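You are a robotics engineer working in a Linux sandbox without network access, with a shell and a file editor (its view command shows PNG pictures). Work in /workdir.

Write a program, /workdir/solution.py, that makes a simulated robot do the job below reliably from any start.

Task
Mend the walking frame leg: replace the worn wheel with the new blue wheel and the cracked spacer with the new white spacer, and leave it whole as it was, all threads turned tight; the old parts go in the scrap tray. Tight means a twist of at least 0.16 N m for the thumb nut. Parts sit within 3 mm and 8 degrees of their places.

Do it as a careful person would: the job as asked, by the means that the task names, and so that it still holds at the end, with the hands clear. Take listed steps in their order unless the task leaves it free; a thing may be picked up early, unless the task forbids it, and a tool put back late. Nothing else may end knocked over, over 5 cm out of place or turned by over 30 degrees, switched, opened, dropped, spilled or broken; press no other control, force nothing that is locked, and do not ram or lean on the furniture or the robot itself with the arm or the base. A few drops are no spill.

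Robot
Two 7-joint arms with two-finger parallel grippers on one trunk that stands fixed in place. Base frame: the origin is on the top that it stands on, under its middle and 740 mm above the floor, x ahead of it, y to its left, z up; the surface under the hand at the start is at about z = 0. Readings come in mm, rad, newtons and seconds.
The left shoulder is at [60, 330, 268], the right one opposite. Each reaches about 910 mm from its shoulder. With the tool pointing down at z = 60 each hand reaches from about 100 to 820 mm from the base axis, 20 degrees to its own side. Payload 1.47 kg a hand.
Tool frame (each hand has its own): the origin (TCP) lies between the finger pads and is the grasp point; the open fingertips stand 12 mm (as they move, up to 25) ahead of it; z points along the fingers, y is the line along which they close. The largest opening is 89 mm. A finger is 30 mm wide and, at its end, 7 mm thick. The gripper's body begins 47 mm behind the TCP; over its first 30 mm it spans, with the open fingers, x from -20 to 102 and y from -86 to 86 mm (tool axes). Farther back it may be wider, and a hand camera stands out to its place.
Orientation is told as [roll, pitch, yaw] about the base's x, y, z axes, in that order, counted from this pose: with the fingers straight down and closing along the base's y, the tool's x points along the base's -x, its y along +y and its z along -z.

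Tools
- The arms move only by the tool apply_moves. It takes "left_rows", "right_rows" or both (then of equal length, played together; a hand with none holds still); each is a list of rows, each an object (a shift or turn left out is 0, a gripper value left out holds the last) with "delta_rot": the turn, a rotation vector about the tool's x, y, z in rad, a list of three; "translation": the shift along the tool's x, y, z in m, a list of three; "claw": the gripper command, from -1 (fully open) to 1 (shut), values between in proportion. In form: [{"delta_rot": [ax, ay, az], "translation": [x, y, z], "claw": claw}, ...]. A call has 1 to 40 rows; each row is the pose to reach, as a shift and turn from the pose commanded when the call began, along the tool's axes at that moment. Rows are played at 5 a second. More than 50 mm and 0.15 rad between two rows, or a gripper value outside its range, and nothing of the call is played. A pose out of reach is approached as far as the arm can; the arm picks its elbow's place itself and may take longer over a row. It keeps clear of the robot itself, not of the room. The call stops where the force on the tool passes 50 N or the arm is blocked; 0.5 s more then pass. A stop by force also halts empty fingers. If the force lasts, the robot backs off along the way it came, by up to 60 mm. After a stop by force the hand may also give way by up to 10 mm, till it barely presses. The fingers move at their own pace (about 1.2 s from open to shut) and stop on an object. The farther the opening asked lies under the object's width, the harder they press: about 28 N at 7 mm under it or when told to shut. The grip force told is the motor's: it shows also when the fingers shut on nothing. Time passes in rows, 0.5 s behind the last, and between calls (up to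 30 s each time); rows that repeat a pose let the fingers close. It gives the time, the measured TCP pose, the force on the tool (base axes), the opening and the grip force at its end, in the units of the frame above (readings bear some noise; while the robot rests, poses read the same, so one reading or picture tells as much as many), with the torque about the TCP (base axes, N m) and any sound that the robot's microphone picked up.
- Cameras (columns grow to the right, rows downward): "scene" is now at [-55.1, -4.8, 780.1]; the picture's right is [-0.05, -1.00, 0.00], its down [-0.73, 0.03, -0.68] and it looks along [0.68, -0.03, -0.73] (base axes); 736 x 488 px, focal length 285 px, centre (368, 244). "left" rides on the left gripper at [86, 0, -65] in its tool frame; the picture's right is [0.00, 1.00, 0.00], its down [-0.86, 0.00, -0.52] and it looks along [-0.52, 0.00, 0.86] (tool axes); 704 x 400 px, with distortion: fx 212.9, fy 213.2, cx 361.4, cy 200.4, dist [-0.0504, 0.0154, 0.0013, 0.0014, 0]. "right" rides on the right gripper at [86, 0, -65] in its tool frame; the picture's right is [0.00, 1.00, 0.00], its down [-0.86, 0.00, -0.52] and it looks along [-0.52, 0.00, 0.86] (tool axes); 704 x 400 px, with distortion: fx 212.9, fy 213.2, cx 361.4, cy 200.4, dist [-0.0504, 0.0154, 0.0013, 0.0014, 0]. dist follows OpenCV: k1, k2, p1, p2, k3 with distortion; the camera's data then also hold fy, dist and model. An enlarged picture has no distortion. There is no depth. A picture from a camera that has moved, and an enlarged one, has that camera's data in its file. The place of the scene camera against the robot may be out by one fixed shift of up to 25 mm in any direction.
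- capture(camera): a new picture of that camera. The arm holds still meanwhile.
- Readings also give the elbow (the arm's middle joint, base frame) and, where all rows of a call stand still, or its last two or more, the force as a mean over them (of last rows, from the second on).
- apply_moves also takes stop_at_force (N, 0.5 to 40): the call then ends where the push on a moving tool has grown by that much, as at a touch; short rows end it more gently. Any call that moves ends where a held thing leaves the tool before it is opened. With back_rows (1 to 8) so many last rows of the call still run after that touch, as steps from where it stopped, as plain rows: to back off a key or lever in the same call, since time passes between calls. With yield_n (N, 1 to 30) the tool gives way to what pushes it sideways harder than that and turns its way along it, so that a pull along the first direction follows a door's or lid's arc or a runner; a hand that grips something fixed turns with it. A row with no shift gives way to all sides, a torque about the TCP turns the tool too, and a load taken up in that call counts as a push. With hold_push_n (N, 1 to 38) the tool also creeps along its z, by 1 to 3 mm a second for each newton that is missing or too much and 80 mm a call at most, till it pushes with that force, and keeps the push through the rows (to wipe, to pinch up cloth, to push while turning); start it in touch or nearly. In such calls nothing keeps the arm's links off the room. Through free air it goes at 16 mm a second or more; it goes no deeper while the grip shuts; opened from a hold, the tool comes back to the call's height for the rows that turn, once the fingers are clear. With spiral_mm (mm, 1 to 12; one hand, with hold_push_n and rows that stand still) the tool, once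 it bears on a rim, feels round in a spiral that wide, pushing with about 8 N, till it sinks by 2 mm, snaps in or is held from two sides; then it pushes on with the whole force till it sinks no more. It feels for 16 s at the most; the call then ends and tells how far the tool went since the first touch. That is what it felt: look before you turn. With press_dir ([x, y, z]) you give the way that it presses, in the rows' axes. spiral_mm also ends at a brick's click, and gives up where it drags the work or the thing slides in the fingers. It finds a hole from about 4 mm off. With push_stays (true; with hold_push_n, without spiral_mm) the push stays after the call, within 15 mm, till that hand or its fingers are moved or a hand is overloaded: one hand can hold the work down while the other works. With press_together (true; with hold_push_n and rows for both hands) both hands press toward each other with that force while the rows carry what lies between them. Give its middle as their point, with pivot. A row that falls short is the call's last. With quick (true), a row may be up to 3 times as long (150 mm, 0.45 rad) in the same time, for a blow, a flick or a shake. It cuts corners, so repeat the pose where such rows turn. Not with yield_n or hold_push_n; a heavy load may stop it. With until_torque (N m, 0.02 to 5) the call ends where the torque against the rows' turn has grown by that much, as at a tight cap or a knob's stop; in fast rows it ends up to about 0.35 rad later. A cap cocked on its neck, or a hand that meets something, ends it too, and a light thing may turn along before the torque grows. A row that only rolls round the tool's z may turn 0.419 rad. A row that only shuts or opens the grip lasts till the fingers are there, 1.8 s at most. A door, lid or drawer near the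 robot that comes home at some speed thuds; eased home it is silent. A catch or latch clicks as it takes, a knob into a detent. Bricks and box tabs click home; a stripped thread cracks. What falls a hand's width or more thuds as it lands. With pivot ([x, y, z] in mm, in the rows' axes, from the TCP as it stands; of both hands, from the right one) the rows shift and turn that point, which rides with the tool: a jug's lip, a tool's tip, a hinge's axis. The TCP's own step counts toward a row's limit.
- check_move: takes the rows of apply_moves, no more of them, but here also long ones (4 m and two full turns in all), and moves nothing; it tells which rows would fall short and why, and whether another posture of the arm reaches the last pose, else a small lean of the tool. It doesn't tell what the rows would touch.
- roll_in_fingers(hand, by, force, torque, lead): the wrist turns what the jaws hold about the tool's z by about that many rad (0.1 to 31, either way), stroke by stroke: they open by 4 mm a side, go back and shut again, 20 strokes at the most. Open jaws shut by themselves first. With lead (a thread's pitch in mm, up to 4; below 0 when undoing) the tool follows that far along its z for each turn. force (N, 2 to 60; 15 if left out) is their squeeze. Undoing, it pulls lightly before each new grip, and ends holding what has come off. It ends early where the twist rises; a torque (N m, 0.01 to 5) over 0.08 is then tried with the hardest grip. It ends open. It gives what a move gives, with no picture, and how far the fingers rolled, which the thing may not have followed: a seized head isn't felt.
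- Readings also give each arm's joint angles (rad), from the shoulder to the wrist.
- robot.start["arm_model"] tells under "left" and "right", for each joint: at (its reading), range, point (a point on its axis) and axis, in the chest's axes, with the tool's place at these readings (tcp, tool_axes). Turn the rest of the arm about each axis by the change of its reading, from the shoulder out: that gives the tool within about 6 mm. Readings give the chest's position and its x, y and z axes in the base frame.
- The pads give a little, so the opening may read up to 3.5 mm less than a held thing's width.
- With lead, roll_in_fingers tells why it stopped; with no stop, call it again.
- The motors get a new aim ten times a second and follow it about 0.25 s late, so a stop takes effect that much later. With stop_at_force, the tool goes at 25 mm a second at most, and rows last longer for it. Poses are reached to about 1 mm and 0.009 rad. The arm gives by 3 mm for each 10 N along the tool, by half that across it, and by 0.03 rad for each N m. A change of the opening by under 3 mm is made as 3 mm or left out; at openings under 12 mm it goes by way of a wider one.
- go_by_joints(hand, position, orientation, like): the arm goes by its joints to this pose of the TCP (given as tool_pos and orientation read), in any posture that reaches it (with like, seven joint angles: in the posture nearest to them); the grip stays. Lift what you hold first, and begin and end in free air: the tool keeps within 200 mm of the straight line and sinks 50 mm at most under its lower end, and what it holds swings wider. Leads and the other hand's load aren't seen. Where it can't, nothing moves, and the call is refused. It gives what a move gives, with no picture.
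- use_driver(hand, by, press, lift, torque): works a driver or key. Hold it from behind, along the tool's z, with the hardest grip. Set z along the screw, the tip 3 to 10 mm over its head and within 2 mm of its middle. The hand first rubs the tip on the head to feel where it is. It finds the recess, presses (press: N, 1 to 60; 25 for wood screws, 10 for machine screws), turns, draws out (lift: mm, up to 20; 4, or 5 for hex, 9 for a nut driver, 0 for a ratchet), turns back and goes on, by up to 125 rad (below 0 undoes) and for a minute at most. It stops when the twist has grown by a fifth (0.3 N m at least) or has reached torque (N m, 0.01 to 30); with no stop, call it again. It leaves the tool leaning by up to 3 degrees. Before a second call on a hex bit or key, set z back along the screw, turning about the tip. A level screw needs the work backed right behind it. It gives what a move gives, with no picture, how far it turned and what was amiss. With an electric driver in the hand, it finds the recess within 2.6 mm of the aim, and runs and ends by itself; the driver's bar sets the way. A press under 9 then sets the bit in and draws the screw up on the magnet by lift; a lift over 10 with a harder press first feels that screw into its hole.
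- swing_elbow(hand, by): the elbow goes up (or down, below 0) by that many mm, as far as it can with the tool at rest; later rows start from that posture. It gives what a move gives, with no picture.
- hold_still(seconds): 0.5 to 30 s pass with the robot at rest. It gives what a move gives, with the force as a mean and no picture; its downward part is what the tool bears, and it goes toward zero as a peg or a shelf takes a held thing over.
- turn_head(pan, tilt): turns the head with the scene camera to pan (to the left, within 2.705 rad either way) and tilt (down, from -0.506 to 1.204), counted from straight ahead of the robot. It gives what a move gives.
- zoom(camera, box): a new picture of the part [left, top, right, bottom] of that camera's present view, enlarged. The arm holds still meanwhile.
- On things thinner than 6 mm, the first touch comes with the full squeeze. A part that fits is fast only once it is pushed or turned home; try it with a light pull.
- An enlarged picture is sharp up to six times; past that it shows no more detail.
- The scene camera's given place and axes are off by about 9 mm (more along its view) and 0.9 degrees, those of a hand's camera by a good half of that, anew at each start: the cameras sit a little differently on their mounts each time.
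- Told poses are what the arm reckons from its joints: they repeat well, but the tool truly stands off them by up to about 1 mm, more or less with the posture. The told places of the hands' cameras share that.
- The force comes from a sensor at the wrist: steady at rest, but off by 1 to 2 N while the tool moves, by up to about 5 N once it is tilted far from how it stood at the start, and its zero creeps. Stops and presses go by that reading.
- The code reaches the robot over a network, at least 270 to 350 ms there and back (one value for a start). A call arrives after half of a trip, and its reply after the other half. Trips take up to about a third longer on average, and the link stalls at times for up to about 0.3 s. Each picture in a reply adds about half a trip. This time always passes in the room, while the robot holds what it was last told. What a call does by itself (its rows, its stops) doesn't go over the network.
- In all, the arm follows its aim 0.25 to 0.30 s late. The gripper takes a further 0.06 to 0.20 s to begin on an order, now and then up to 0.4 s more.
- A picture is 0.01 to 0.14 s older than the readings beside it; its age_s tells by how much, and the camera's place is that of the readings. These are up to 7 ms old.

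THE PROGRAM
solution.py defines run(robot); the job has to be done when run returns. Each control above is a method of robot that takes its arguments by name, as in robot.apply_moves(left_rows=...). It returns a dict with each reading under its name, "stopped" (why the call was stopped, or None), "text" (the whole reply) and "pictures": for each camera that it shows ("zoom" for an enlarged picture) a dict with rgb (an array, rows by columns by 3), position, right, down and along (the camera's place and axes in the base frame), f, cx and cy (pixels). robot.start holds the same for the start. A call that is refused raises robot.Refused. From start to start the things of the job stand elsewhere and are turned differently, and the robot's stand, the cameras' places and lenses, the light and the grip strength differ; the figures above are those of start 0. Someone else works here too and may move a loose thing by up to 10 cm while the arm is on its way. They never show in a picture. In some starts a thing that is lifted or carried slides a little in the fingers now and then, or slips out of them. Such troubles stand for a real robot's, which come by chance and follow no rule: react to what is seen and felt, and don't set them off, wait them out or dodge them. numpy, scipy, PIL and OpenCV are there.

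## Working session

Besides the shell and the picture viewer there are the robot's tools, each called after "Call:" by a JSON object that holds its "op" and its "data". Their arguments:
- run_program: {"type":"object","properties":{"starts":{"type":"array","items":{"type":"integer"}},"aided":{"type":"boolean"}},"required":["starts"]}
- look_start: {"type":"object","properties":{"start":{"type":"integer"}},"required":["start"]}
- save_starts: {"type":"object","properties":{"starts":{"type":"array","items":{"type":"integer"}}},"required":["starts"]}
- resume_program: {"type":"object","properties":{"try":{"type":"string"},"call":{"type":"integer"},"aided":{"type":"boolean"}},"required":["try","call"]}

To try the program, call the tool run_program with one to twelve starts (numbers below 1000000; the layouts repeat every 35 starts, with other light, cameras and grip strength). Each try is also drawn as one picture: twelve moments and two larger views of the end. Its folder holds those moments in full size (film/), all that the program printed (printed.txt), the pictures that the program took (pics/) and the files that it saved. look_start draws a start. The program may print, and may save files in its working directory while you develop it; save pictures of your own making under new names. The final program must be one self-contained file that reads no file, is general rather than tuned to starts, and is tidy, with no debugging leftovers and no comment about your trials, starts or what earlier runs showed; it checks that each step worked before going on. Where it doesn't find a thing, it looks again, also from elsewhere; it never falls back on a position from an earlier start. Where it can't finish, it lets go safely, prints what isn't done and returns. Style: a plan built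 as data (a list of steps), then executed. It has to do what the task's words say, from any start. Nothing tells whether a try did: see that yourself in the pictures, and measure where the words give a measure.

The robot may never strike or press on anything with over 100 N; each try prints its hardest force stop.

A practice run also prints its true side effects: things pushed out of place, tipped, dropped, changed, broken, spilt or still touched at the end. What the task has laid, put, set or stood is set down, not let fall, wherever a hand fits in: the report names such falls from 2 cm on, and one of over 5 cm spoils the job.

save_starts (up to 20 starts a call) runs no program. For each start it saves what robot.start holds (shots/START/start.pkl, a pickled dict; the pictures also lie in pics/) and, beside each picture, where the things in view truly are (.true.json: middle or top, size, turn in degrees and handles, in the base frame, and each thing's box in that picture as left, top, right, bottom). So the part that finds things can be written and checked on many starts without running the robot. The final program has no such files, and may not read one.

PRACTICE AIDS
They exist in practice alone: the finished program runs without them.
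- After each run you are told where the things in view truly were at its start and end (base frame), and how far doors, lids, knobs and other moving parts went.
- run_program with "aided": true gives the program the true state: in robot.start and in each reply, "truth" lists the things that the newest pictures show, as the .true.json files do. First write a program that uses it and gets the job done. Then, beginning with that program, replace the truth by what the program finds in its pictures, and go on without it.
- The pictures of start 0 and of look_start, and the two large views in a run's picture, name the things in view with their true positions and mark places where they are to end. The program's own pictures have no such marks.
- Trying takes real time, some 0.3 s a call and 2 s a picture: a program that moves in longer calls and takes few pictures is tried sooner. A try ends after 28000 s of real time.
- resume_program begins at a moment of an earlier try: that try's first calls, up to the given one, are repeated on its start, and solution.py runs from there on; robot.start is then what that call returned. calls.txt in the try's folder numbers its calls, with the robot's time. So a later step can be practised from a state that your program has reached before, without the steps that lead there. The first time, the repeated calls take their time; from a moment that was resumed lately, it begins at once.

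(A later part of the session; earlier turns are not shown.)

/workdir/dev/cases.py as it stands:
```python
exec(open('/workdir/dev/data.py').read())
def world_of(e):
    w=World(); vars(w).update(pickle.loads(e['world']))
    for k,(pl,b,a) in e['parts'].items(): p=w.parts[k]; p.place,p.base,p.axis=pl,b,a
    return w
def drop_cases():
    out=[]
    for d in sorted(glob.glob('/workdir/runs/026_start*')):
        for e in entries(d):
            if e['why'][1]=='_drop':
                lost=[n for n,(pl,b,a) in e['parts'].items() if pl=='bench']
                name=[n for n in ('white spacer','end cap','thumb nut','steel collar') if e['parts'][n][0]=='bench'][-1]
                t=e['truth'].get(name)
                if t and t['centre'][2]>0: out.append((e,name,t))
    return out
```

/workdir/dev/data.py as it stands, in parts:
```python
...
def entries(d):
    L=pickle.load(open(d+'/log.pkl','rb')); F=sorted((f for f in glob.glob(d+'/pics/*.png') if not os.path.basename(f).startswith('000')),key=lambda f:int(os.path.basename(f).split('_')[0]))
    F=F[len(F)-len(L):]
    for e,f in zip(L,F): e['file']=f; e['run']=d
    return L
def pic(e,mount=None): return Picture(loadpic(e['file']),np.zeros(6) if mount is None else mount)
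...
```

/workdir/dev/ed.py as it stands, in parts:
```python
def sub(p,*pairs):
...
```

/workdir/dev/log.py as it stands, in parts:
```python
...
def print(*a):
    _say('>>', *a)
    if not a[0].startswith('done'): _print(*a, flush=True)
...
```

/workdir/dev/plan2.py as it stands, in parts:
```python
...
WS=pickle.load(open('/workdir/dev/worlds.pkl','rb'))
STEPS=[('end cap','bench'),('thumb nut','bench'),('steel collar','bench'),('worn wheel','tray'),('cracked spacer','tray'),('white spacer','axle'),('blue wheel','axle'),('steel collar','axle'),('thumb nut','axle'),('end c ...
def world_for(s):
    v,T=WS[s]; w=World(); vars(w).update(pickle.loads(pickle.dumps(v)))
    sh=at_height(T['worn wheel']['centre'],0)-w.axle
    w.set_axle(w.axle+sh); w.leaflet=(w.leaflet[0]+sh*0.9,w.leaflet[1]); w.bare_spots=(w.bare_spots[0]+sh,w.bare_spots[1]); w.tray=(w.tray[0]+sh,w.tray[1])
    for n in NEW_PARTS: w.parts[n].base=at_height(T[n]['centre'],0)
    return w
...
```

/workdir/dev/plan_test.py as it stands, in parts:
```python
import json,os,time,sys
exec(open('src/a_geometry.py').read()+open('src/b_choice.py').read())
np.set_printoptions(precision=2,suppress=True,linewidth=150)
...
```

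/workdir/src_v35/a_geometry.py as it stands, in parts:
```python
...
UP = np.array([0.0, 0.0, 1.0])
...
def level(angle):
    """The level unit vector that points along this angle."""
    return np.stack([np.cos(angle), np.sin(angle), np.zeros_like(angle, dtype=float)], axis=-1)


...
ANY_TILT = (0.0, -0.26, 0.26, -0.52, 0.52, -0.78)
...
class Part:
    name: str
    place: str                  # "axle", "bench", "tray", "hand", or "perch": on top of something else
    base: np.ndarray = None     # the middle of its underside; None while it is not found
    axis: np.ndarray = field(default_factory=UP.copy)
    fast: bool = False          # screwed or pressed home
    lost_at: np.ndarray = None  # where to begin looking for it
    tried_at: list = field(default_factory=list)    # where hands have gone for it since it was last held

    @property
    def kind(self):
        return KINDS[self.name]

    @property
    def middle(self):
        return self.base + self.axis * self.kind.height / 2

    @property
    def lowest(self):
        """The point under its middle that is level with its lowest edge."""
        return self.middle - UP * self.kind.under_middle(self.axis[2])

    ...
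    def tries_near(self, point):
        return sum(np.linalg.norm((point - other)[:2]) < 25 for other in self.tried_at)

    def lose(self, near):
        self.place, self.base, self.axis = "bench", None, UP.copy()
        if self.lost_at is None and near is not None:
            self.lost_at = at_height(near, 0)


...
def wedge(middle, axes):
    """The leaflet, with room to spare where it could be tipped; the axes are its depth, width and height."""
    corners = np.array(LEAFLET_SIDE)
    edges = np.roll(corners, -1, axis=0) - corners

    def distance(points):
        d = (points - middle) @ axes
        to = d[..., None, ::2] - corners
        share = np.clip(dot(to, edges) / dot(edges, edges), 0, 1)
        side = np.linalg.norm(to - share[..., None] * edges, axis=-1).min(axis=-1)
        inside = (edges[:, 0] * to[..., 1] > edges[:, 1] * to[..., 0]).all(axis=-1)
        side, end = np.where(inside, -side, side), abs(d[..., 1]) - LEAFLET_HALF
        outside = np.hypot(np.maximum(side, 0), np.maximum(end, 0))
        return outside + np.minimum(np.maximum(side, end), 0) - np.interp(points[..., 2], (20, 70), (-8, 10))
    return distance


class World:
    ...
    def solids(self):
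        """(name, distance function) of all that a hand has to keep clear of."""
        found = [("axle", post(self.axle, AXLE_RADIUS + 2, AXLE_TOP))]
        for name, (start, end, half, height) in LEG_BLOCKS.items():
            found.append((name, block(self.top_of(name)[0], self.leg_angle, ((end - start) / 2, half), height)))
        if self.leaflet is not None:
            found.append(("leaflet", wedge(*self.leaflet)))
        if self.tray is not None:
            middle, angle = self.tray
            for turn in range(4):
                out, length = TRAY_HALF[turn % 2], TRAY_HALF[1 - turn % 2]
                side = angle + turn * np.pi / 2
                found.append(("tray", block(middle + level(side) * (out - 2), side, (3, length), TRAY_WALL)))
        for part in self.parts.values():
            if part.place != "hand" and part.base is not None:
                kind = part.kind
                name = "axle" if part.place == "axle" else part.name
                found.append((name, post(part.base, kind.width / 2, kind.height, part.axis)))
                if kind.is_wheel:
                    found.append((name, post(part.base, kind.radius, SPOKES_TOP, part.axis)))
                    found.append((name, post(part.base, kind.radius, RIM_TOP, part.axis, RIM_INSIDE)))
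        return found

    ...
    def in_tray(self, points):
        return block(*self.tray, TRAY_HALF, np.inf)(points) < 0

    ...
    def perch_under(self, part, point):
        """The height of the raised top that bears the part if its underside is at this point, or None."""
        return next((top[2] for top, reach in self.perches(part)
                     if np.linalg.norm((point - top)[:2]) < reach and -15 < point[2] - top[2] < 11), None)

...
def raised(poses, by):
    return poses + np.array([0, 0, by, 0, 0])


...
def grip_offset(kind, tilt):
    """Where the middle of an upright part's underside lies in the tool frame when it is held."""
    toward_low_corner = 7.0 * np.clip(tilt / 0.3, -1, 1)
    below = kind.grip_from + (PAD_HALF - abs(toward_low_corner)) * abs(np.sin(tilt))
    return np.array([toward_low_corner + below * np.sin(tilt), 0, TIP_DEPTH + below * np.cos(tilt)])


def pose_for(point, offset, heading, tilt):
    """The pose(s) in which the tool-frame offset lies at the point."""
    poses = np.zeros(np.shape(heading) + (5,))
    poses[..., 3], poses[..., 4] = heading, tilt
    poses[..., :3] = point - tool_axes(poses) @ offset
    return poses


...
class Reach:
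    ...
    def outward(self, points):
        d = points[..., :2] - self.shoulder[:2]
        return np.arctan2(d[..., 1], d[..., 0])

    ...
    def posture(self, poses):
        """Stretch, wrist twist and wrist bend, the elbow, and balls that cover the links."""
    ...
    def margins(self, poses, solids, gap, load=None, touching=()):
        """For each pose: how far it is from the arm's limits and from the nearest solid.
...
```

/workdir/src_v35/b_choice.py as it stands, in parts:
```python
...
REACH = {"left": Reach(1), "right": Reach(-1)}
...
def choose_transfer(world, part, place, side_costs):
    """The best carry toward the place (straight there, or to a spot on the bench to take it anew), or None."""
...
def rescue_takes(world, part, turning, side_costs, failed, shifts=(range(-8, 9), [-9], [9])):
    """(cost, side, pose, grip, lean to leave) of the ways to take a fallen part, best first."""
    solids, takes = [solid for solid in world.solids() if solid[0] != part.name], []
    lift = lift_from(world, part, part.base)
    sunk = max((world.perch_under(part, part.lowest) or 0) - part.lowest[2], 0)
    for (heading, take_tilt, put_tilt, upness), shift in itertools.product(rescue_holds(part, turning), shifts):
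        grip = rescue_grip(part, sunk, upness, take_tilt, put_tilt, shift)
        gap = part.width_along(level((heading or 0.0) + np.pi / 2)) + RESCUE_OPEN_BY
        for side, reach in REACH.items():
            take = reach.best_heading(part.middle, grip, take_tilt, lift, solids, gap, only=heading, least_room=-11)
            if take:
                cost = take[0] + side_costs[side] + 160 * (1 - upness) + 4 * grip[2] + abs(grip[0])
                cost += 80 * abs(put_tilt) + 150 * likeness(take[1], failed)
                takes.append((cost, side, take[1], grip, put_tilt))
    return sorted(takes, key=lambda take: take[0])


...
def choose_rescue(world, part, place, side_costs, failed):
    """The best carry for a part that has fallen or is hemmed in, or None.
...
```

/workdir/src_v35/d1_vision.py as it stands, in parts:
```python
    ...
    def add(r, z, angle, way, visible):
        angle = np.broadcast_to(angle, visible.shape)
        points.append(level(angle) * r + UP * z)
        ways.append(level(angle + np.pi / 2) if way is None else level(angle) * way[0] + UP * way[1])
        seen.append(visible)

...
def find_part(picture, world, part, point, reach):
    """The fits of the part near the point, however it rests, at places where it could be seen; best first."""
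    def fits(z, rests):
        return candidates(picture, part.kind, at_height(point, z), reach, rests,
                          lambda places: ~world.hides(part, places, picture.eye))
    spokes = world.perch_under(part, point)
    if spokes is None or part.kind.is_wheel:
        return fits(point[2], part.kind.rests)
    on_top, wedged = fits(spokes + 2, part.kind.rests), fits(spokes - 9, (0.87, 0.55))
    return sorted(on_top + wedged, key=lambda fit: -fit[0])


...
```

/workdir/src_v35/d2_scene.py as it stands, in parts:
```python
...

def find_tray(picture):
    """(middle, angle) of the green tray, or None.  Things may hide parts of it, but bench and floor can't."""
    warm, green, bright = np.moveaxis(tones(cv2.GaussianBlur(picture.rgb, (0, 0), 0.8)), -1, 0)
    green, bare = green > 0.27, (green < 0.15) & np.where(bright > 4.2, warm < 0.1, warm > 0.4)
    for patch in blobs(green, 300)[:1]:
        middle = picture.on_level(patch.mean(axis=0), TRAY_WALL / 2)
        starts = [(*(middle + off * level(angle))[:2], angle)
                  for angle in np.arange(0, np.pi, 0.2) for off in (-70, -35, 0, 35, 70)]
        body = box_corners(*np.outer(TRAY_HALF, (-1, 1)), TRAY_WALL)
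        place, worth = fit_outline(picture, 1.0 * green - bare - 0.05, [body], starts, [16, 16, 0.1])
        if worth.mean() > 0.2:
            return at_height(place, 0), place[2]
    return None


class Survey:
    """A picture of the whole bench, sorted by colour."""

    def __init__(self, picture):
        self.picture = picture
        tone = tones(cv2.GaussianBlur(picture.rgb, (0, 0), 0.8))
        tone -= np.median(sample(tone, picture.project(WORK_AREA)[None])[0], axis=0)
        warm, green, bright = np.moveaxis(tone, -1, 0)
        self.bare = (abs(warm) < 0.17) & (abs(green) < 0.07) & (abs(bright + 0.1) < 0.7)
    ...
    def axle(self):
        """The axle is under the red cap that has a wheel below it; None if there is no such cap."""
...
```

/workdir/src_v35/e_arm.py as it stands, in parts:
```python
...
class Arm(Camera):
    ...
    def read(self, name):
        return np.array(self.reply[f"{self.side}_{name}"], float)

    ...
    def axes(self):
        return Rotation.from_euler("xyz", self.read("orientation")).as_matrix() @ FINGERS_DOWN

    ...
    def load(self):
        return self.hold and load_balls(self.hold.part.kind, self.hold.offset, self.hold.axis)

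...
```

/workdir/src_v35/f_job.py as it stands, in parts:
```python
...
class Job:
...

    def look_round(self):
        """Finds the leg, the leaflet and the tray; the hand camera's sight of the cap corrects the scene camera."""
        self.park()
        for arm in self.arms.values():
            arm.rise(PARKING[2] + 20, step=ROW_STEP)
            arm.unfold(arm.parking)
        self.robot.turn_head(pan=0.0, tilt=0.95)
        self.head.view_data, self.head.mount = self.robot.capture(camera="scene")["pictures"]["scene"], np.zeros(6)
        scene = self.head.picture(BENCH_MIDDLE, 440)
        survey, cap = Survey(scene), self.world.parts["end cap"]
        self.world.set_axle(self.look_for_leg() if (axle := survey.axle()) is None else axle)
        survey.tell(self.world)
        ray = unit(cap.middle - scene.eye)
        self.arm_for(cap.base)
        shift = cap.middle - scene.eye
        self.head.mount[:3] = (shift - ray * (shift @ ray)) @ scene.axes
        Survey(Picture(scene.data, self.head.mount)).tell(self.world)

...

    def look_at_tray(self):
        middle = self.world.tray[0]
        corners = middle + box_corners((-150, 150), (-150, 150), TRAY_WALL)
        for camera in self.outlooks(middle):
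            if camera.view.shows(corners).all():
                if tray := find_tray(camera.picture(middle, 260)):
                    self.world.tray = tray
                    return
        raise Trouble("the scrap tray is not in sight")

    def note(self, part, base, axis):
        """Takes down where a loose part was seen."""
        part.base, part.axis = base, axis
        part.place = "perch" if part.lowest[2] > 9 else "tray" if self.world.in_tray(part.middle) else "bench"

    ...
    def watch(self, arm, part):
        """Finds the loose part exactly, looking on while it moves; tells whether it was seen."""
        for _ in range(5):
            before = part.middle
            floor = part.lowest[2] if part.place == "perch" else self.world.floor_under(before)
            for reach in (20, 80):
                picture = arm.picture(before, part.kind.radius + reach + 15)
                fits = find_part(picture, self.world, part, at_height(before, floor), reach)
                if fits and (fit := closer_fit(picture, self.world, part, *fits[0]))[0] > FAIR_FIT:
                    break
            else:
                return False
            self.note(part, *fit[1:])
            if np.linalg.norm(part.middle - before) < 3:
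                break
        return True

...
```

View /workdir/m.png

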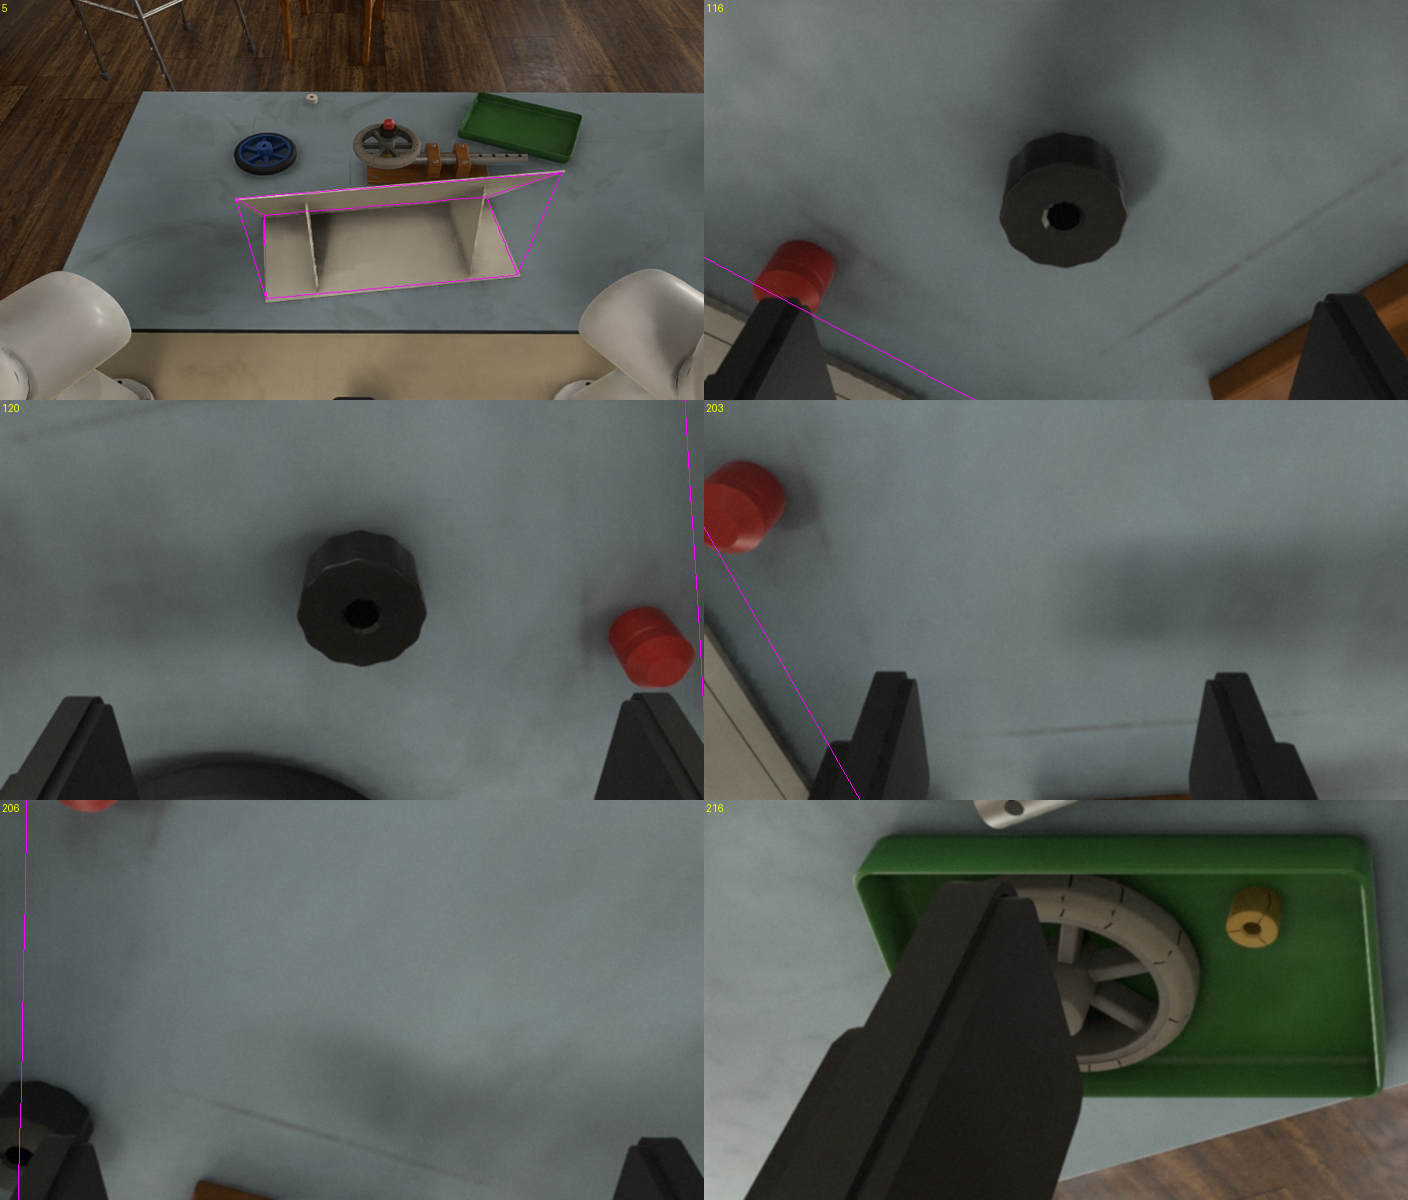

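```bash
cd /workdir && cat > /tmp/a4.py <<'E'
import sys; sys.path.insert(0,'dev')
from cases import *
L=entries('runs/035_start7'); by={e['n']:e for e in L}
w=world_of(by[208]); part=w.parts['thumb nut']; part.base=np.array([491.5,-18.9,0]); part.place='bench'
solids=[s for s in w.solids() if s[0]!=part.name]
for side,reach in REACH.items():
  for tilt in ANY_TILT+(0.78,):
    off=grip_offset(part.kind,tilt)
    H=reach.outward(part.base)+np.linspace(-2.8,2.8,29)
    P=pose_for(part.base,off,H,tilt)
    lim,room=reach.margins(P,solids,part.kind.width+13)
    ok=lim>0
    if not ok.any(): print(side,tilt,'limits',lim.max()); continue
    i=np.argmax(np.where(ok,room,-999))
    per={}
    for s in solids:
        per[s[0]]=min(per.get(s[0],99),reach.margins(P[i:i+1],[s],part.kind.width+13)[1][0])
    links=reach.posture(P[i:i+1]); d=dict(solids)['leaflet'](links[4])[0]-links[5]-5
    print(side,tilt,'turn',round(H[i]-reach.outward(part.base),2),'lim',round(lim[i]),'room',round(room[i]),{k:round(v) for k,v in per.items() if v<15},'links',round(d.min()),d.argmin())
E
python3 /tmp/a4.py
```

```text
left 0.0 turn 1.2 lim 34 room -11 {'axle': -11, 'leaflet': -11} links 19 0
left -0.26 turn 1.0 lim 19 room -15 {'axle': -7, 'leaflet': -15} links -15 0
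left 0.26 turn 1.8 lim 33 room -24 {'axle': -24, 'leaflet': -23} links 33 0
left -0.52 turn -1.4 lim 20 room -21 {'axle': -21, 'plate': 15, 'tube': 15, 'leaflet': -14} links 63 0
left 0.52 turn 1.8 lim 42 room -19 {'axle': -19, 'plate': 15, 'leaflet': -17} links 57 0
left -0.78 limits -4.5182988497252214
left 0.78 turn -1.4 lim 37 room -68 {'axle': -68, 'plate': -68, 'clamps': -68, 'tube': -68, 'leaflet': -68, 'tray': -68, 'end cap': -68, 'worn wheel': -68, 'cracked spacer': -68} links -59 0
right 0.0 turn 0.0 lim 30 room -15 {'axle': -15, 'leaflet': -14} links 8 0
right -0.26 turn 1.8 lim 46 room -19 {'axle': -4, 'leaflet': -19} links 40 1
right 0.26 turn -0.2 lim 48 room -22 {'axle': -22, 'leaflet': -6} links 61 1
right -0.52 turn 2.0 lim 23 room -21 {'axle': -21, 'leaflet': -6} links 79 2
right 0.52 turn 0.6 lim 48 room -20 {'axle': -16, 'plate': 15, 'leaflet': -20, 'end cap': 11} links 50 6
right -0.78 limits -4.567402658292163
right 0.78 turn -2.6 lim 12 room -68 {'axle': -68, 'plate': -68, 'clamps': -68, 'tube': -68, 'leaflet': -68, 'tray': -68, 'end cap': -68, 'worn wheel': -68, 'cracked spacer': -68} links -43 0
```

```bash
cd /workdir && head -c 400 dev/leaf.json; echo; cat /tmp/lf.py; cat dev/plan2.py; cat dev/resc.py
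```

```text
[[[540, 90, 691, -76], [[310.0, 33.0, 133.0], 99.0, 0, 3]], [[540, -10, 687, -218], [[290.0, 2.0, 133.0], 91.0, 0, 4]], [[540, 90, 674, -257], [[281.0, 0.0, 133.0], 91.0, 0, 23]], [[540, -60, 621, -432], [[288.0, -157.0, 133.0], 90.0, 0, 33]], [[590, -10, 675, -337], [[355.0, -66.0, 133.0], 96.0, 0, 8]], [[590, -60, 723, -351], [[384.0, -55.0, 133.0], 98.0, 0, 7]], [[640, -110, 771, -432], [[414.0
exec(open('/workdir/dev/data.py').read())
ims=[]
_fo=fit_outline
def fit_outline(*a):
    r=_fo(*a); print('   fit',r[0],round(r[1].mean(),2),round(r[1].sum())); return r
for d in ('022_start9','022_start6','029_start15'):
    L=entries('runs/'+d); e=next((e for e in L if e['cam']=='scene' and 'zoom' in e['file']),None)
    if not e: continue
    p=pic(e); S=Survey(p); r=S.leaflet(); print(d,r[0],e['truth'].get('leaflet'),find_tray(p),e['truth'].get('scrap tray'))
    im=Image.fromarray(p.rgb); D=ImageDraw.Draw(im); C=p.project(np.array([(u,v,z) for u,z in LEAFLET_SIDE for v in (-210,210)])@r[1].T+r[0])
    for a,b in ((0,1),(2,3),(4,5),(0,2),(1,3),(0,4),(1,5)): D.line([*C[a],*C[b]],fill=(255,0,0))
    ims+=[(np.array(im),d),((np.stack([S.cream,S.bare,S.wood],-1)*255).astype(np.uint8),'')]
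sheet(ims,2,w=560)
exec(open('/workdir/dev/data.py').read())
import time,sys
WS=pickle.load(open('/workdir/dev/worlds.pkl','rb'))
STEPS=[('end cap','bench'),('thumb nut','bench'),('steel collar','bench'),('worn wheel','tray'),('cracked spacer','tray'),('white spacer','axle'),('blue wheel','axle'),('steel collar','axle'),('thumb nut','axle'),('end cap','axle')]
def world_for(s):
    v,T=WS[s]; w=World(); vars(w).update(pickle.loads(pickle.dumps(v)))
    sh=at_height(T['worn wheel']['centre'],0)-w.axle
    w.set_axle(w.axle+sh); w.leaflet=(w.leaflet[0]+sh*0.9,w.leaflet[1]); w.bare_spots=(w.bare_spots[0]+sh,w.bare_spots[1]); w.tray=(w.tray[0]+sh,w.tray[1])
    for n in NEW_PARTS: w.parts[n].base=at_height(T[n]['centre'],0)
    return w
if __name__=='__main__':
  for s in [int(a) for a in sys.argv[1:]] or sorted(WS):
    try: w=world_for(s)
    except KeyError as k: print(s,'no truth',k); continue
    t0=time.time(); out=[]
    d={k:np.linalg.norm(w.axle[:2]-r.shoulder[:2]) for k,r in REACH.items()}; worker=min(d,key=d.get)
    sc={k:0 if k==worker else 40 for k in d}
    try:
        for n,pl in STEPS:
            p=w.parts[n]; o=n[:1]+n.split()[1][0]+':'
            for k in range(3):
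                if p.place==pl: break
                t=choose_transfer(w,p,pl,sc)
                if t is None: raise Trouble('none')
                sc={k:0 if k==t.side else 40 for k in d}; tilt=t.take[4]
                a=raised(t.take,lift_from(w,p,p.base)); b=raised(t.put,lift_from(w,p,t.spot)); p.place='hand'
                way=REACH[t.side].route(a,b,w.solids(),p.kind.width,load_balls(p.kind,grip_offset(p.kind,tilt),-downward(tilt)))
                o+=f"{t.side[0].upper()}{np.degrees(tilt):.0f}/{t.cost:.0f}"+('>' if t.place!=pl else '')
                p.place=t.place; p.base=t.spot
            out.append(o)
    except Trouble as e: out.append('TROUBLE '+n+' '+str(e))
    print(s,' '.join(out[3:7]+[o for o in out[7:] if 'TROUB' in o or '>' in o]),'%.0fs'%(time.time()-t0),flush=True)
exec(open('/workdir/dev/plan2.py').read().split("if __name__")[0])
rng=np.random.default_rng(int(sys.argv[1])); S=[s for s in sorted(WS)]
import collections; res=collections.Counter()
for i in range(int(sys.argv[2])):
    s=S[rng.integers(len(S))]; w=world_for(s)
    name=['end cap','end cap','steel collar','white spacer','thumb nut','blue wheel','cracked spacer'][i%7]
    for n in ('end cap','thumb nut','steel collar','worn wheel','cracked spacer'):
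        w.parts[n].place='hand'
    p=w.parts[name]; k=p.kind; p.place='bench'
    u=rng.choice([0,0,0,-0.7,-1]) if name=='end cap' else 0.9 if k.is_wheel else 0
    while True:
        c=w.axle+[rng.uniform(-150,220),rng.uniform(-300,300),0]
        if min(d(c+UP*10) for n,d in w.solids() if n!=name)>k.radius+3: break
    b,a=resting_at(k,0,u)(np.array([[c[0],c[1],rng.uniform(0,6.28)]])); p.base,p.axis=b[0],a[0]
    out=[]; t0=time.time(); ok=False
    for j in range(5):
        m=choose_rescue(w,p,'tray' if name=='cracked spacer' else 'axle',{'left':0,'right':40},[])
        if m is None: out.append('NONE'); break
        ax=tool_axes(m.put)@(p.axis@tool_axes(m.take)); out.append(f"{m.side[0]}{m.take[4]:.2f}>{m.put[4]:.2f}/{m.cost:.0f}")
        u2=abs(ax[2]) if k.bore[1] else ax[2]
        if u2>0.85 or m.place=='tray': ok=True; break
        u2=0 if u2>-0.5 else u2
        b,a=resting_at(k,0,u2)(np.array([[m.spot[0],m.spot[1],np.arctan2(ax[1],ax[0])]])); p.base,p.axis=b[0],a[0]
    res[ok]+=1
    print(s,name,u,c[:2].round(),*out,'%.0fs'%(time.time()-t0),flush=True)
print(res)
```

```bash
cd /workdir && cat > /tmp/a5.py <<'E'
import sys; sys.path.insert(0,'dev')
from cases import *
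T=json.load(open('dev/leaf.json')); tab={v[3]:v for k,v in T}
print(sorted(tab))
E=[]
for d in sorted(glob.glob('runs/03[235]_start*')):
    s=int(d.split('start')[1])%35
    try: L=pickle.load(open(d+'/log.pkl','rb'))
    except Exception: continue
    if s not in tab or s in (6,9,15): continue
    w=pickle.loads(L[-1]['world']); mid,ax=w['leaflet']; c,yaw=np.array(tab[s][0]),np.radians(tab[s][1]-90)
    e=(mid-c)@np.array([level(yaw),level(yaw+np.pi/2)]).T
    E.append([*e,np.degrees(np.arctan2(ax[1,0],ax[0,0])-yaw)]); print(d[5:],E[-1][0].round(1),E[-1][1].round(1),E[-1][2].round(1),'axle-leaflet',((w['axle']-c)@level(yaw)).round())
print(np.mean(E,0),np.std(E,0))
E
python3 /tmp/a5.py
```

```text
[0, 1, 2, 3, 4, 5, 6, 7, 8, 10, 11, 12, 13, 14, 15, 16, 17, 18, 19, 20, 21, 22, 23, 24, 25, 26, 27, 28, 29, 30, 31, 32, 33, 34]
032_start0 7.3 -4.1 0.8 axle-leaflet 230.0
032_start17 -1.0 -0.5 0.1 axle-leaflet 222.0
032_start18 4.5 2.9 0.0 axle-leaflet 266.0
032_start20 0.9 4.4 -0.8 axle-leaflet 270.0
032_start21 -1.8 2.2 -0.7 axle-leaflet 239.0
032_start22 4.8 -0.2 0.4 axle-leaflet 210.0
032_start24 -0.6 -10.0 1.0 axle-leaflet 208.0
032_start26 -1.5 -5.0 1.1 axle-leaflet 262.0
032_start30 3.3 -0.6 0.3 axle-leaflet 245.0
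032_start32 -0.6 6.7 -1.2 axle-leaflet 218.0
032_start34 -2.3 -3.6 0.3 axle-leaflet 207.0
032_start8 11.2 -1.4 -0.1 axle-leaflet 240.0
035_start10 3.1 -0.9 -0.3 axle-leaflet 265.0
035_start11 -0.1 -0.6 0.5 axle-leaflet 260.0
035_start12 3.0 1.2 -0.4 axle-leaflet 250.0
035_start13 3.1 -1.4 0.4 axle-leaflet 223.0
035_start14 -0.4 1.5 -0.5 axle-leaflet 259.0
035_start16 6.7 1.4 -0.9 axle-leaflet 211.0
035_start2 2.6 0.2 -0.2 axle-leaflet 214.0
035_start3 9.1 1.2 -0.4 axle-leaflet 235.0
035_start4 -0.5 6.8 -1.0 axle-leaflet 249.0
035_start7 8.5 -0.6 -1.3 axle-leaflet 202.0
[ 2.7  -0.02 -0.13] [3.81 3.63 0.67]
```

```bash
cd /workdir && nproc && cat > dev/hem.py <<'E'
# how often is a part that lies within 110 mm of its spot out of reach?
exec(open('/workdir/dev/plan2.py').read().split("if __name__")[0])
import multiprocessing as mp, collections
def one(s):
    w=world_for(s); rng=np.random.default_rng(s); out=[]
    d={k:np.linalg.norm(w.axle[:2]-r.shoulder[:2]) for k,r in REACH.items()}; worker=min(d,key=d.get)
    sc={k:0 if k==worker else 40 for k in d}
    for i,(n,pl) in enumerate(STEPS):
        p=w.parts[n]
        if i>=5:
            home=p.base.copy()
            for j in range(5):
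                for _ in range(50):
                    c=home+level(rng.uniform(0,6.28))*rng.uniform(50,110)
                    if min(dd(c+UP*10) for nn,dd in w.solids() if nn!=n)>p.kind.radius+4 and c[0]<850 and not w.in_tray(c): break
                p.base=c; m=choose_transfer(w,p,pl,sc); how='plain'
                if m is None: m=choose_rescue(w,p,pl,sc,[]); how='rescue' if m else 'NONE'
                out.append((s,n,how,(c-w.axle)[:2].round().tolist(),(home-w.axle)[:2].round().tolist()))
            p.base=home
        for k in range(3):
            if p.place==pl: break
            t=choose_transfer(w,p,pl,sc)
            if t is None: return out+[(s,n,'MAIN',0,0)]
            sc={k:0 if k==t.side else 40 for k in d}; p.place=t.place; p.base=t.spot
    return out
if __name__=='__main__':
    with mp.Pool(int(os.cpu_count())) as P: R=sum(P.map(one,[s for s in sorted(WS) if s!=9],1),[])
    print(collections.Counter((r[1],r[2]) for r in R))
    for r in R:
        if r[2] in('NONE','MAIN'): print(r)
E
time OMP_NUM_THREADS=1 python3 dev/hem.py
```

```text
2
Counter({('blue wheel', 'plain'): 158, ('thumb nut', 'plain'): 158, ('steel collar', 'plain'): 157, ('white spacer', 'plain'): 155, ('end cap', 'plain'): 147, ('end cap', 'rescue'): 13, ('white spacer', 'rescue'): 4, ('steel collar', 'rescue'): 3, ('thumb nut', 'rescue'): 2, ('blue wheel', 'rescue'): 1, ('white spacer', 'NONE'): 1, ('blue wheel', 'NONE'): 1})
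(7, 'white spacer', 'NONE', [249.0, 93.0], [239.0, 156.0])
(21, 'blue wheel', 'NONE', [210.0, 22.0], [154.0, 95.0])
real	5m7.969s
user	10m4.894s
sys	0m0.114s
```

```bash
cd /workdir && cat > /tmp/e1.py <<'E'
import sys; sys.path.insert(0,'dev')
from ed import sub
sub('src/a_geometry.py',
('''    edges = np.roll(corners, -1, axis=0) - corners

''','''    edges = np.roll(corners, -1, axis=0) - corners
    spare = (-8, 10) if axes[2, 2] > 0.9 else (18, 18)      # at its foot and higher up; a toppled one is less sure

'''),
('np.interp(points[..., 2], (20, 70), (-8, 10))','np.interp(points[..., 2], (20, 70), spare)'))
sub('src/b_choice.py',
('''    sunk = max((world.perch_under(part, part.lowest) or 0) - part.lowest[2], 0)
''','''    sunk = max((world.perch_under(part, part.lowest) or 0) - part.lowest[2], 0)
    room = -11 - 5 * np.clip(part.tries_near(part.middle) - 1, 0, 2)        # the hand feels its way in; later, closer
'''),
('only=heading, least_room=-11)','only=heading, least_room=room)'))
sub('src/d1_vision.py',
('''    spokes = world.perch_under(part, point)
    if spokes is None or part.kind.is_wheel:
        return fits(point[2], part.kind.rests)
''','''    spokes = world.perch_under(part, point)
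    if part.base is None and part.lost_at is None:      # a new part stands as it was laid out
        return fits(point[2], [1])
    if spokes is None or part.kind.is_wheel:
        return fits(point[2], part.kind.rests)
'''))
sub('src/d2_scene.py',
('''    green, bare = green > 0.27, (green < 0.15) & np.where(bright > 4.2, warm < 0.1, warm > 0.4)
''','''    bench = abs(warm - np.percentile(warm, 15)) < 0.17
    green, bare = green > 0.27, (green < 0.15) & (bench | (bright < 4.2) & (warm > 0.4))
'''))
E
cp src/d2_scene.py /tmp/d2_old.py; python3 /tmp/e1.py
cat > /tmp/a6.py <<'E'
import sys; sys.path.insert(0,'dev')
from data import *
new=find_tray
src=open('/tmp/d2_old.py').read(); exec(src[src.index('def find_tray'):src.index('class Survey')]); old=find_tray
R=[]
for d in sorted(glob.glob('runs/03[25]_start*'))+['runs/029_start9','runs/022_start9']:
    try: L=entries(d)
    except Exception: continue
    seen=set()
    for e in L:
        if e['why'][1] in('look_at_tray','look_round') and 'zoom' in e['file'] and 'scrap tray' in e['truth'] and (e['cam'] not in seen or d.endswith('start9')):
            seen.add(e['cam']); p=pic(e,e.get('mount')); t=e['truth']['scrap tray']; c=np.array(t.get('top',t.get('centre')))[:2]
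            er=[(r and round(float(np.linalg.norm(r[0][:2]-c)),1)) for r in (old(p),new(p))]
            R.append((e['cam'],er))
            if None in er or abs(er[0]-er[1])>2.5: print(d,e['n'],e['cam'],er)
for cam in ('scene','hand'):
    A=np.array([er for c,er in R if (c=='scene')==(cam=='scene') and None not in er]); print(cam,len(A),A.mean(0),A.max(0))
E
time python3 /tmp/a6.py; cat /tmp/tw.py
```

```text
runs/032_start20 92 left [7.8, 10.5]
runs/035_start11 96 left [5.7, 1.8]
runs/035_start44 7 scene [None, 21.9]
runs/035_start7 5 scene [6.9, 4.0]
scene 23 [30.62 30.58] [70. 70.]
hand 38 [2.73 2.62] [ 7.8 10.5]
exec(open('/workdir/dev/plan2.py').read().split("if __name__")[0])
for s in sorted(WS):
    try: w=world_for(s)
    except KeyError: continue
    sh=tray_way_out(w)
    if np.any(sh):
        print(s,sh,w.tray,w.leaflet[0]); m,a=w.tray; out=unit(sh); sc=dict(left=0,right=40)
        print(choose_shove(w,m+out*83+UP*11,sh+20*out,sc)); w.tray=(m+sh,a)
        print(choose_shove(w,m+sh+out*147+UP*11,-sh+5*out,sc))
        for n in ('end cap','thumb nut','steel collar'): w.parts[n].place='hand'
        for n in ('worn wheel','cracked spacer'):
            p=w.parts[n]; t=choose_transfer(w,p,'tray',sc); print(t); p.place,p.base='tray',t.spot
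real	0m10.279s
user	0m9.437s
sys	0m0.657s
```

```bash
cd /workdir && python3 /tmp/tw.py; cat dev/drop.py; grep -n ">>\|choose_" runs/035_start2/log.txt | cut -c1-200 | tail -22; grep -n ">>" runs/035_start16/log.txt | cut -c1-200 | grep -v done:
```

```text
9 [-11.08 139.56   0.  ] (array([ 769.73, -144.46,    0.  ]), np.float64(1.65)) [ 727.01 -431.05   96.38]
('left', array([763.46, -62.05,  40.41,   2.29,   0.52]))
('left', array([747.24, 141.25,  40.41,  -1.07,  -0.52]))
Transfer(side='left', take=array([593.65,  95.38, 118.41,   0.97,   0.52]), put=array([753.48,  32.94,  54.41,   1.99,   0.52]), place='tray', spot=array([756.12,  27.  ,   4.  ]), cost=np.float64(63.95601338321303), open_by=22.0)
Transfer(side='left', take=array([594.64,  94.54,  82.91,   0.77,   0.52]), put=array([444.35,  94.82,  30.91,   0.84,   0.52]), place='bench', spot=array([440.,  90.,   0.]), cost=np.float64(161.64648696504577), open_by=22.0)


# ======== dev hook: let parts fall on the way, and leave the recovery to the program
_go = Job.go
def _dropping_go(self, arm, goal, opening=None):
    if 'rng' not in STATE and arm.hold:
        rng = STATE['rng'] = np.random.default_rng(int(abs(self.world.axle[0] * 977 + self.world.axle[1] * 131)) + 5)
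        chosen = rng.choice(list(KINDS), 2, replace=False)
        STATE['drops'] = {n: (int(rng.integers(2 if n in ('end cap', 'thumb nut', 'steel collar') else 1)) if n in chosen else -1) for n in KINDS}
        _say('DROPS', STATE['drops'])
    if arm.hold and arm.hold.part.place == 'hand' and not self.tray_home:
        name, rng = arm.hold.part.name, STATE['rng']
        STATE['drops'][name] -= 1
        if STATE['drops'][name] == -1:
            poses = between(arm.reach.route(arm.pose, goal, self.world.solids(), arm.gap, arm.load), 10, 0.1)
            pose = poses[int(len(poses) * rng.uniform(0.1, 0.9))]
            _go(self, arm, pose)
            _say('DROPPING', name, pose)
            arm.open_to(arm.gap + 14); arm.play([{}] * 2); arm.open_to(0)
    return _go(self, arm, goal, opening)
Job.go = _dropping_go
308:    >>   the end cap is not as it was
309:        choose_rescue end cap [ 792.35 -140.78    9.  ] [ 0.  0. -1.] right [ 788.41 -147.69   30.95    1.05   -0.52] -> [ 728.22 -123.5    28.01    2.28    0.52] bench cost 456
326:        choose_rescue end cap [ 741.2  -133.93    9.8 ] [ 0.18 -0.69 -0.7 ] right [ 741.2  -133.93   26.8     1.82    0.  ] -> [ 712.93 -159.8    26.8    -1.15    0.  ] bench cost 416
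340:        choose_rescue end cap [ 712.21 -160.6     9.8 ] [-0.26  0.66 -0.7 ] right [ 708.67 -151.58   30.75    1.94    0.52] -> [733.67 -22.26  30.01   1.24  -0.52] bench cost 294
354:        choose_rescue end cap [735.49  -9.76   9.  ] [0.34 0.94 0.  ] right [733.97 -13.93  29.55   1.22  -0.26] -> [ 663.22 -189.23   29.55    1.64   -0.26] bench cost 331
358:    >>   the end cap is not as it was
359:        choose_rescue end cap [734.52 -11.3    9.  ] [-0.96  0.29  0.  ] right [726.91  -8.95  30.95  -0.3   -0.52] -> [ 728.22 -123.5    30.29    2.28    0.52] bench cost 200
362:    >>   the end cap is not as it was
363:        choose_rescue end cap [735.05  -9.92   9.  ] [0.34 0.94 0.  ] right [733.54 -14.09  29.55   1.22  -0.26] -> [ 663.22 -189.23   29.55    1.64   -0.26] bench cost 330
366:    >>   the end cap is not as it was
456:        choose_rescue end cap [736.52  -8.9    9.  ] [0.34 0.94 0.  ] left [732.35  -7.39  29.55  -0.35  -0.26] -> [587.3  319.58  29.55  -1.43  -0.26] bench cost 325
464:    >>   the end cap slipped out of the fingers
473:        choose_rescue end cap [540.78 265.44   9.  ] [-0.02  1.    0.  ] left [540.58 273.39  30.95   1.6    0.52] -> [723.86 -14.71  30.29   0.34  -0.52] bench cost 201
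482:    >>   the end cap slipped out of the fingers
503:        choose_rescue end cap [590.8  355.08   9.  ] [-0.15 -0.99  0.  ] left [589.62 347.22  30.95  -1.72   0.52] -> [709.5  -45.31  30.29  -1.34  -0.52] bench cost 195
517:        choose_transfer end cap right [711.56 -54.48  26.8    0.4    0.  ] -> [537.93  -9.8  161.8    0.39   0.  ] axle cost 84
544:    >> done: press the end cap on
545:    >> done: leave the worn wheel in the scrap tray
546:    >> done: leave the cracked spacer in the scrap tray
547:    >> done: leave the scrap tray in its place
550:    >> done: take the hands clear
551:    >> real s 1816
64:    >>   the thumb nut slipped out of the fingers
186:    >>   the steel collar slipped out of the fingers
216:    >>   the steel collar does not go down the axle
308:    >> real s 1330
```

```bash
cd /workdir && sed -n 349,372p runs/035_start2/log.txt | grep -v "^    #" | cut -c1-200; grep -c "not as it was" runs/03[25]_start*/log.txt | grep -v ":0"; sed -n 200,218p runs/035_start16/log.txt | cut -c1-190
```

```text
        find_part #326 end cap [738.  -9.   0.] 20 [(0.6, [735.5, -9.8, 9.0], 0), (0.32, [732.5, -10.5, 9.0], 0)] ('true', [737.0, -10.0, 9.0], 'tilt', 88)
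        choose_rescue end cap [735.49  -9.76   9.  ] [0.34 0.94 0.  ] right [733.97 -13.93  29.55   1.22  -0.26] -> [ 663.22 -189.23   29.55    1.64   -0.26] bench cost 331
        find_part #328 end cap [735. -10.   0.] 20 [(0.36, [734.1, -11.8, 9.0], 0), (0.35, [735.0, -12.5, 9.0], 0)] ('true', [737.0, -10.0, 9.0], 'tilt', 88)
        find_part #329 end cap [735. -10.   0.] 80 [(0.41, [734.5, -11.3, 9.0], 0), (0.34, [735.4, -9.9, 9.0], -1)] ('true', [737.0, -10.0, 9.0], 'tilt', 88)
    >>   the end cap is not as it was
        choose_rescue end cap [734.52 -11.3    9.  ] [-0.96  0.29  0.  ] right [726.91  -8.95  30.95  -0.3   -0.52] -> [ 728.22 -123.5    30.29    2.28    0.52] bench cost 200
        find_part #331 end cap [735. -11.   0.] 20 [(0.62, [735.1, -9.9, 9.0], 0), (0.3, [736.1, -10.6, 9.8], -1)] ('true', [737.0, -10.0, 9.0], 'tilt', 88)
    >>   the end cap is not as it was
        choose_rescue end cap [735.05  -9.92   9.  ] [0.34 0.94 0.  ] right [733.54 -14.09  29.55   1.22  -0.26] -> [ 663.22 -189.23   29.55    1.64   -0.26] bench cost 330
        find_part #333 end cap [735. -10.   0.] 20 [(0.37, [734.2, -11.5, 9.0], 0), (0.34, [734.4, -11.3, 9.8], -1)] ('true', [737.0, -10.0, 9.0], 'tilt', 88)
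    >>   the end cap is not as it was
        find_on_axle #335 end cap 0.0 [538.06 -10.03 135.  ] ('true', [737.0, -10.0, 9.0], 'tilt', 88)
        find_part #336 end cap [734. -11.   0.] 135 [(0.53, [737.8, -10.0, 9.0], 0), (0.45, [736.8, -9.7, 9.8], -1)] ('true', [737.0, -10.0, 9.0], 'tilt', 88)
        find_part #337 end cap [ 634. -381.   23.] 62.5 [] ('true', [737.0, -10.0, 9.0], 'tilt', 88)
        find_part #338 end cap [538. -10.  83.] 62.5 [] ('true', [737.0, -10.0, 9.0], 'tilt', 88)
        find_part #339 end cap [542. -90.  13.] 117.0 [] ('true', [737.0, -10.0, 9.0], 'tilt', 88)
runs/032_start24/log.txt:2
runs/032_start32/log.txt:1
runs/032_start8/log.txt:1
runs/035_start2/log.txt:4
runs/035_start4/log.txt:1
runs/035_start7/log.txt:1
runs/035_start9/log.txt:6
        find_part #191 steel collar [ 576. -109.   91.] 20 [(0.61, [573.6, -109.9, 91.2], 1), (0.27, [573.7, -110.0, 98.7], 0)] ('true', [575.0, -108.0, 97.0], 'tilt', 0)
    #192 t648 r grip<take [ 574.8  -108.9   128.3     0.41    0.  ] F [-0.4 -0.4 -0.7] Mz -0.01 gap 45.5 q237 [0.42 0.29 0.09] el 27
    #193 t650 r grip<take [ 575.1  -108.8   116.3     0.41   -0.  ] F [ 0.1 -0.5 -1. ] Mz -0.02 gap 45.5 q237 [0.43 0.28 0.1 ] el 27
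    #194 t652 r open_to<grip [ 575.3 -109.4  117.1    0.4   -0. ] F [-0.6 -0.6  1.6] Mz 0.0 gap 23.7 q237 [0.43 0.28 0.1 ] el 26
    #195 t654 r rise<take [ 575.1 -108.4  163.5    0.4   -0. ] F [-0.4 -0.3 -1.4] Mz -0.02 gap 23.7 q237 [0.37 0.29 0.09] el 24
    #196 t657 r go<_dropping_go [589.9  -60.9  194.6    0.47   0.  ] F [-0.5 -0.5 -1. ] Mz -0.02 gap 23.7 q237 [0.47 0.31 0.09] el 28
        find_held #197 steel collar 0.44 [ 1.26  0.   31.18] was [-0.19 -0.   27.75] ('true', [594.0, -58.0, 173.0], 'tilt', 1)
    #198 t659 r settle<thread_on [590.   -60.6  183.5    0.47  -0.  ] F [-0.5  0.  -0.7] Mz -0.02 gap 23.7 q237 [0.47 0.31 0.09] el 28
    #199 t662 r feel_down<thread_on [590.4  -60.2  171.1    0.47  -0.  ] F [-0.2  0.   0. ] Mz -0.01 gap 23.7 q237 [0.48 0.3  0.1 ] el 28 stopped in row 14 (right hand): the force on the too
    #200 t664 r feel_down<thread_on [590.7  -60.1  170.7    0.47  -0.  ] F [-0.2  0.  -1. ] Mz -0.02 gap 23.7 q237 [0.49 0.3  0.1 ] el 28 stopped in row 3 (right hand): the force on the tool
    #201 t666 r feel_down<thread_on [590.9  -60.   170.3    0.47  -0.  ] F [-0.2 -0.1 -0.7] Mz -0.01 gap 23.7 q237 [0.49 0.3  0.1 ] el 28 stopped in row 3 (right hand): the force on the tool
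    #202 t668 r feel_down<thread_on [590.2  -60.6  167.9    0.47  -0.01] F [-0.3  0.1 -1.1] Mz -0.01 gap 22.4 q237 [0.48 0.3  0.1 ] el 28 stopped in row 5 (right hand): the force on the tool
    #203 t669 r feel_down<thread_on [590.3  -60.1  167.4    0.47   0.  ] F [-0.6 -0.2 -0.4] Mz 0.0 gap 22.4 q237 [0.49 0.3  0.1 ] el 28 stopped in row 4 (right hand): the force on the tool c
    #204 t671 r feel_down<thread_on [590.1  -60.3  167.3    0.47   0.  ] F [-0.4  0.1 -0.6] Mz 0.0 gap 22.4 q237 [0.49 0.3  0.1 ] el 28 stopped in row 4 (right hand): the force on the tool c
    #205 t672 r feel_down<thread_on [589.9  -60.6  167.2    0.47  -0.  ] F [-0.5 -0.1 -0.4] Mz 0.0 gap 22.4 q237 [0.48 0.3  0.09] el 28 stopped in row 4 (right hand): the force on the tool c
    #206 t674 r feel_down<thread_on [590.   -60.5  167.3    0.47  -0.  ] F [-0.7 -0.2 -0.2] Mz -0.02 gap 22.4 q237 [0.49 0.3  0.09] el 28 stopped in row 4 (right hand): the force on the tool
    >>   the steel collar does not go down the axle
    #207 t676 r rise<rise_clear [590.   -60.6  200.     0.47   0.  ] F [-0.4 -0.2 -1.1] Mz -0.02 gap 22.4 q237 [0.46 0.3  0.09] el 26
    #208 t683 r go<_dropping_go [ 489.4  -410.3    77.5     0.42    0.  ] F [-0.7 -0.1 -1.3] Mz -0.01 gap 22.4 q237 [ 0.14  0.02 -0.61] el 1
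```

```bash
cd /workdir && cat > /tmp/e2.py <<'E'
import sys; sys.path.insert(0,'dev')
from ed import sub
sub('src/a_geometry.py',
('''    tried_at: list = field(default_factory=list)    # where hands have gone for it since it was last held
''','''    tried_at: list = field(default_factory=list)    # where hands have gone for it since it was last held
    clarity: float = 0.0        # score of the close look that told how it lies, until fingers come near it
'''),
('''        self.place, self.base, self.axis = "bench", None, UP.copy()
''','''        self.place, self.base, self.axis, self.clarity = "bench", None, UP.copy(), 0.0
'''))
sub('src/f_job.py',
('''            self.note(part, *fit[1:])
            if np.linalg.norm(part.middle - before) < 3:
                break
''','''            score, base, axis = fit
            moved = np.linalg.norm(base + axis * part.kind.height / 2 - before) > 3
            if moved or score > part.clarity - 0.15:
                self.note(part, base, axis)
                part.clarity = score
            if not moved:
                break
'''),
('''        kind = part.kind
        clear = raised(pose''','''        kind, part.clarity = part.kind, 0.0
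        clear = raised(pose'''))
E
python3 /tmp/e2.py && python3 build.py log vlog drop
```

```text
2038 lines
```

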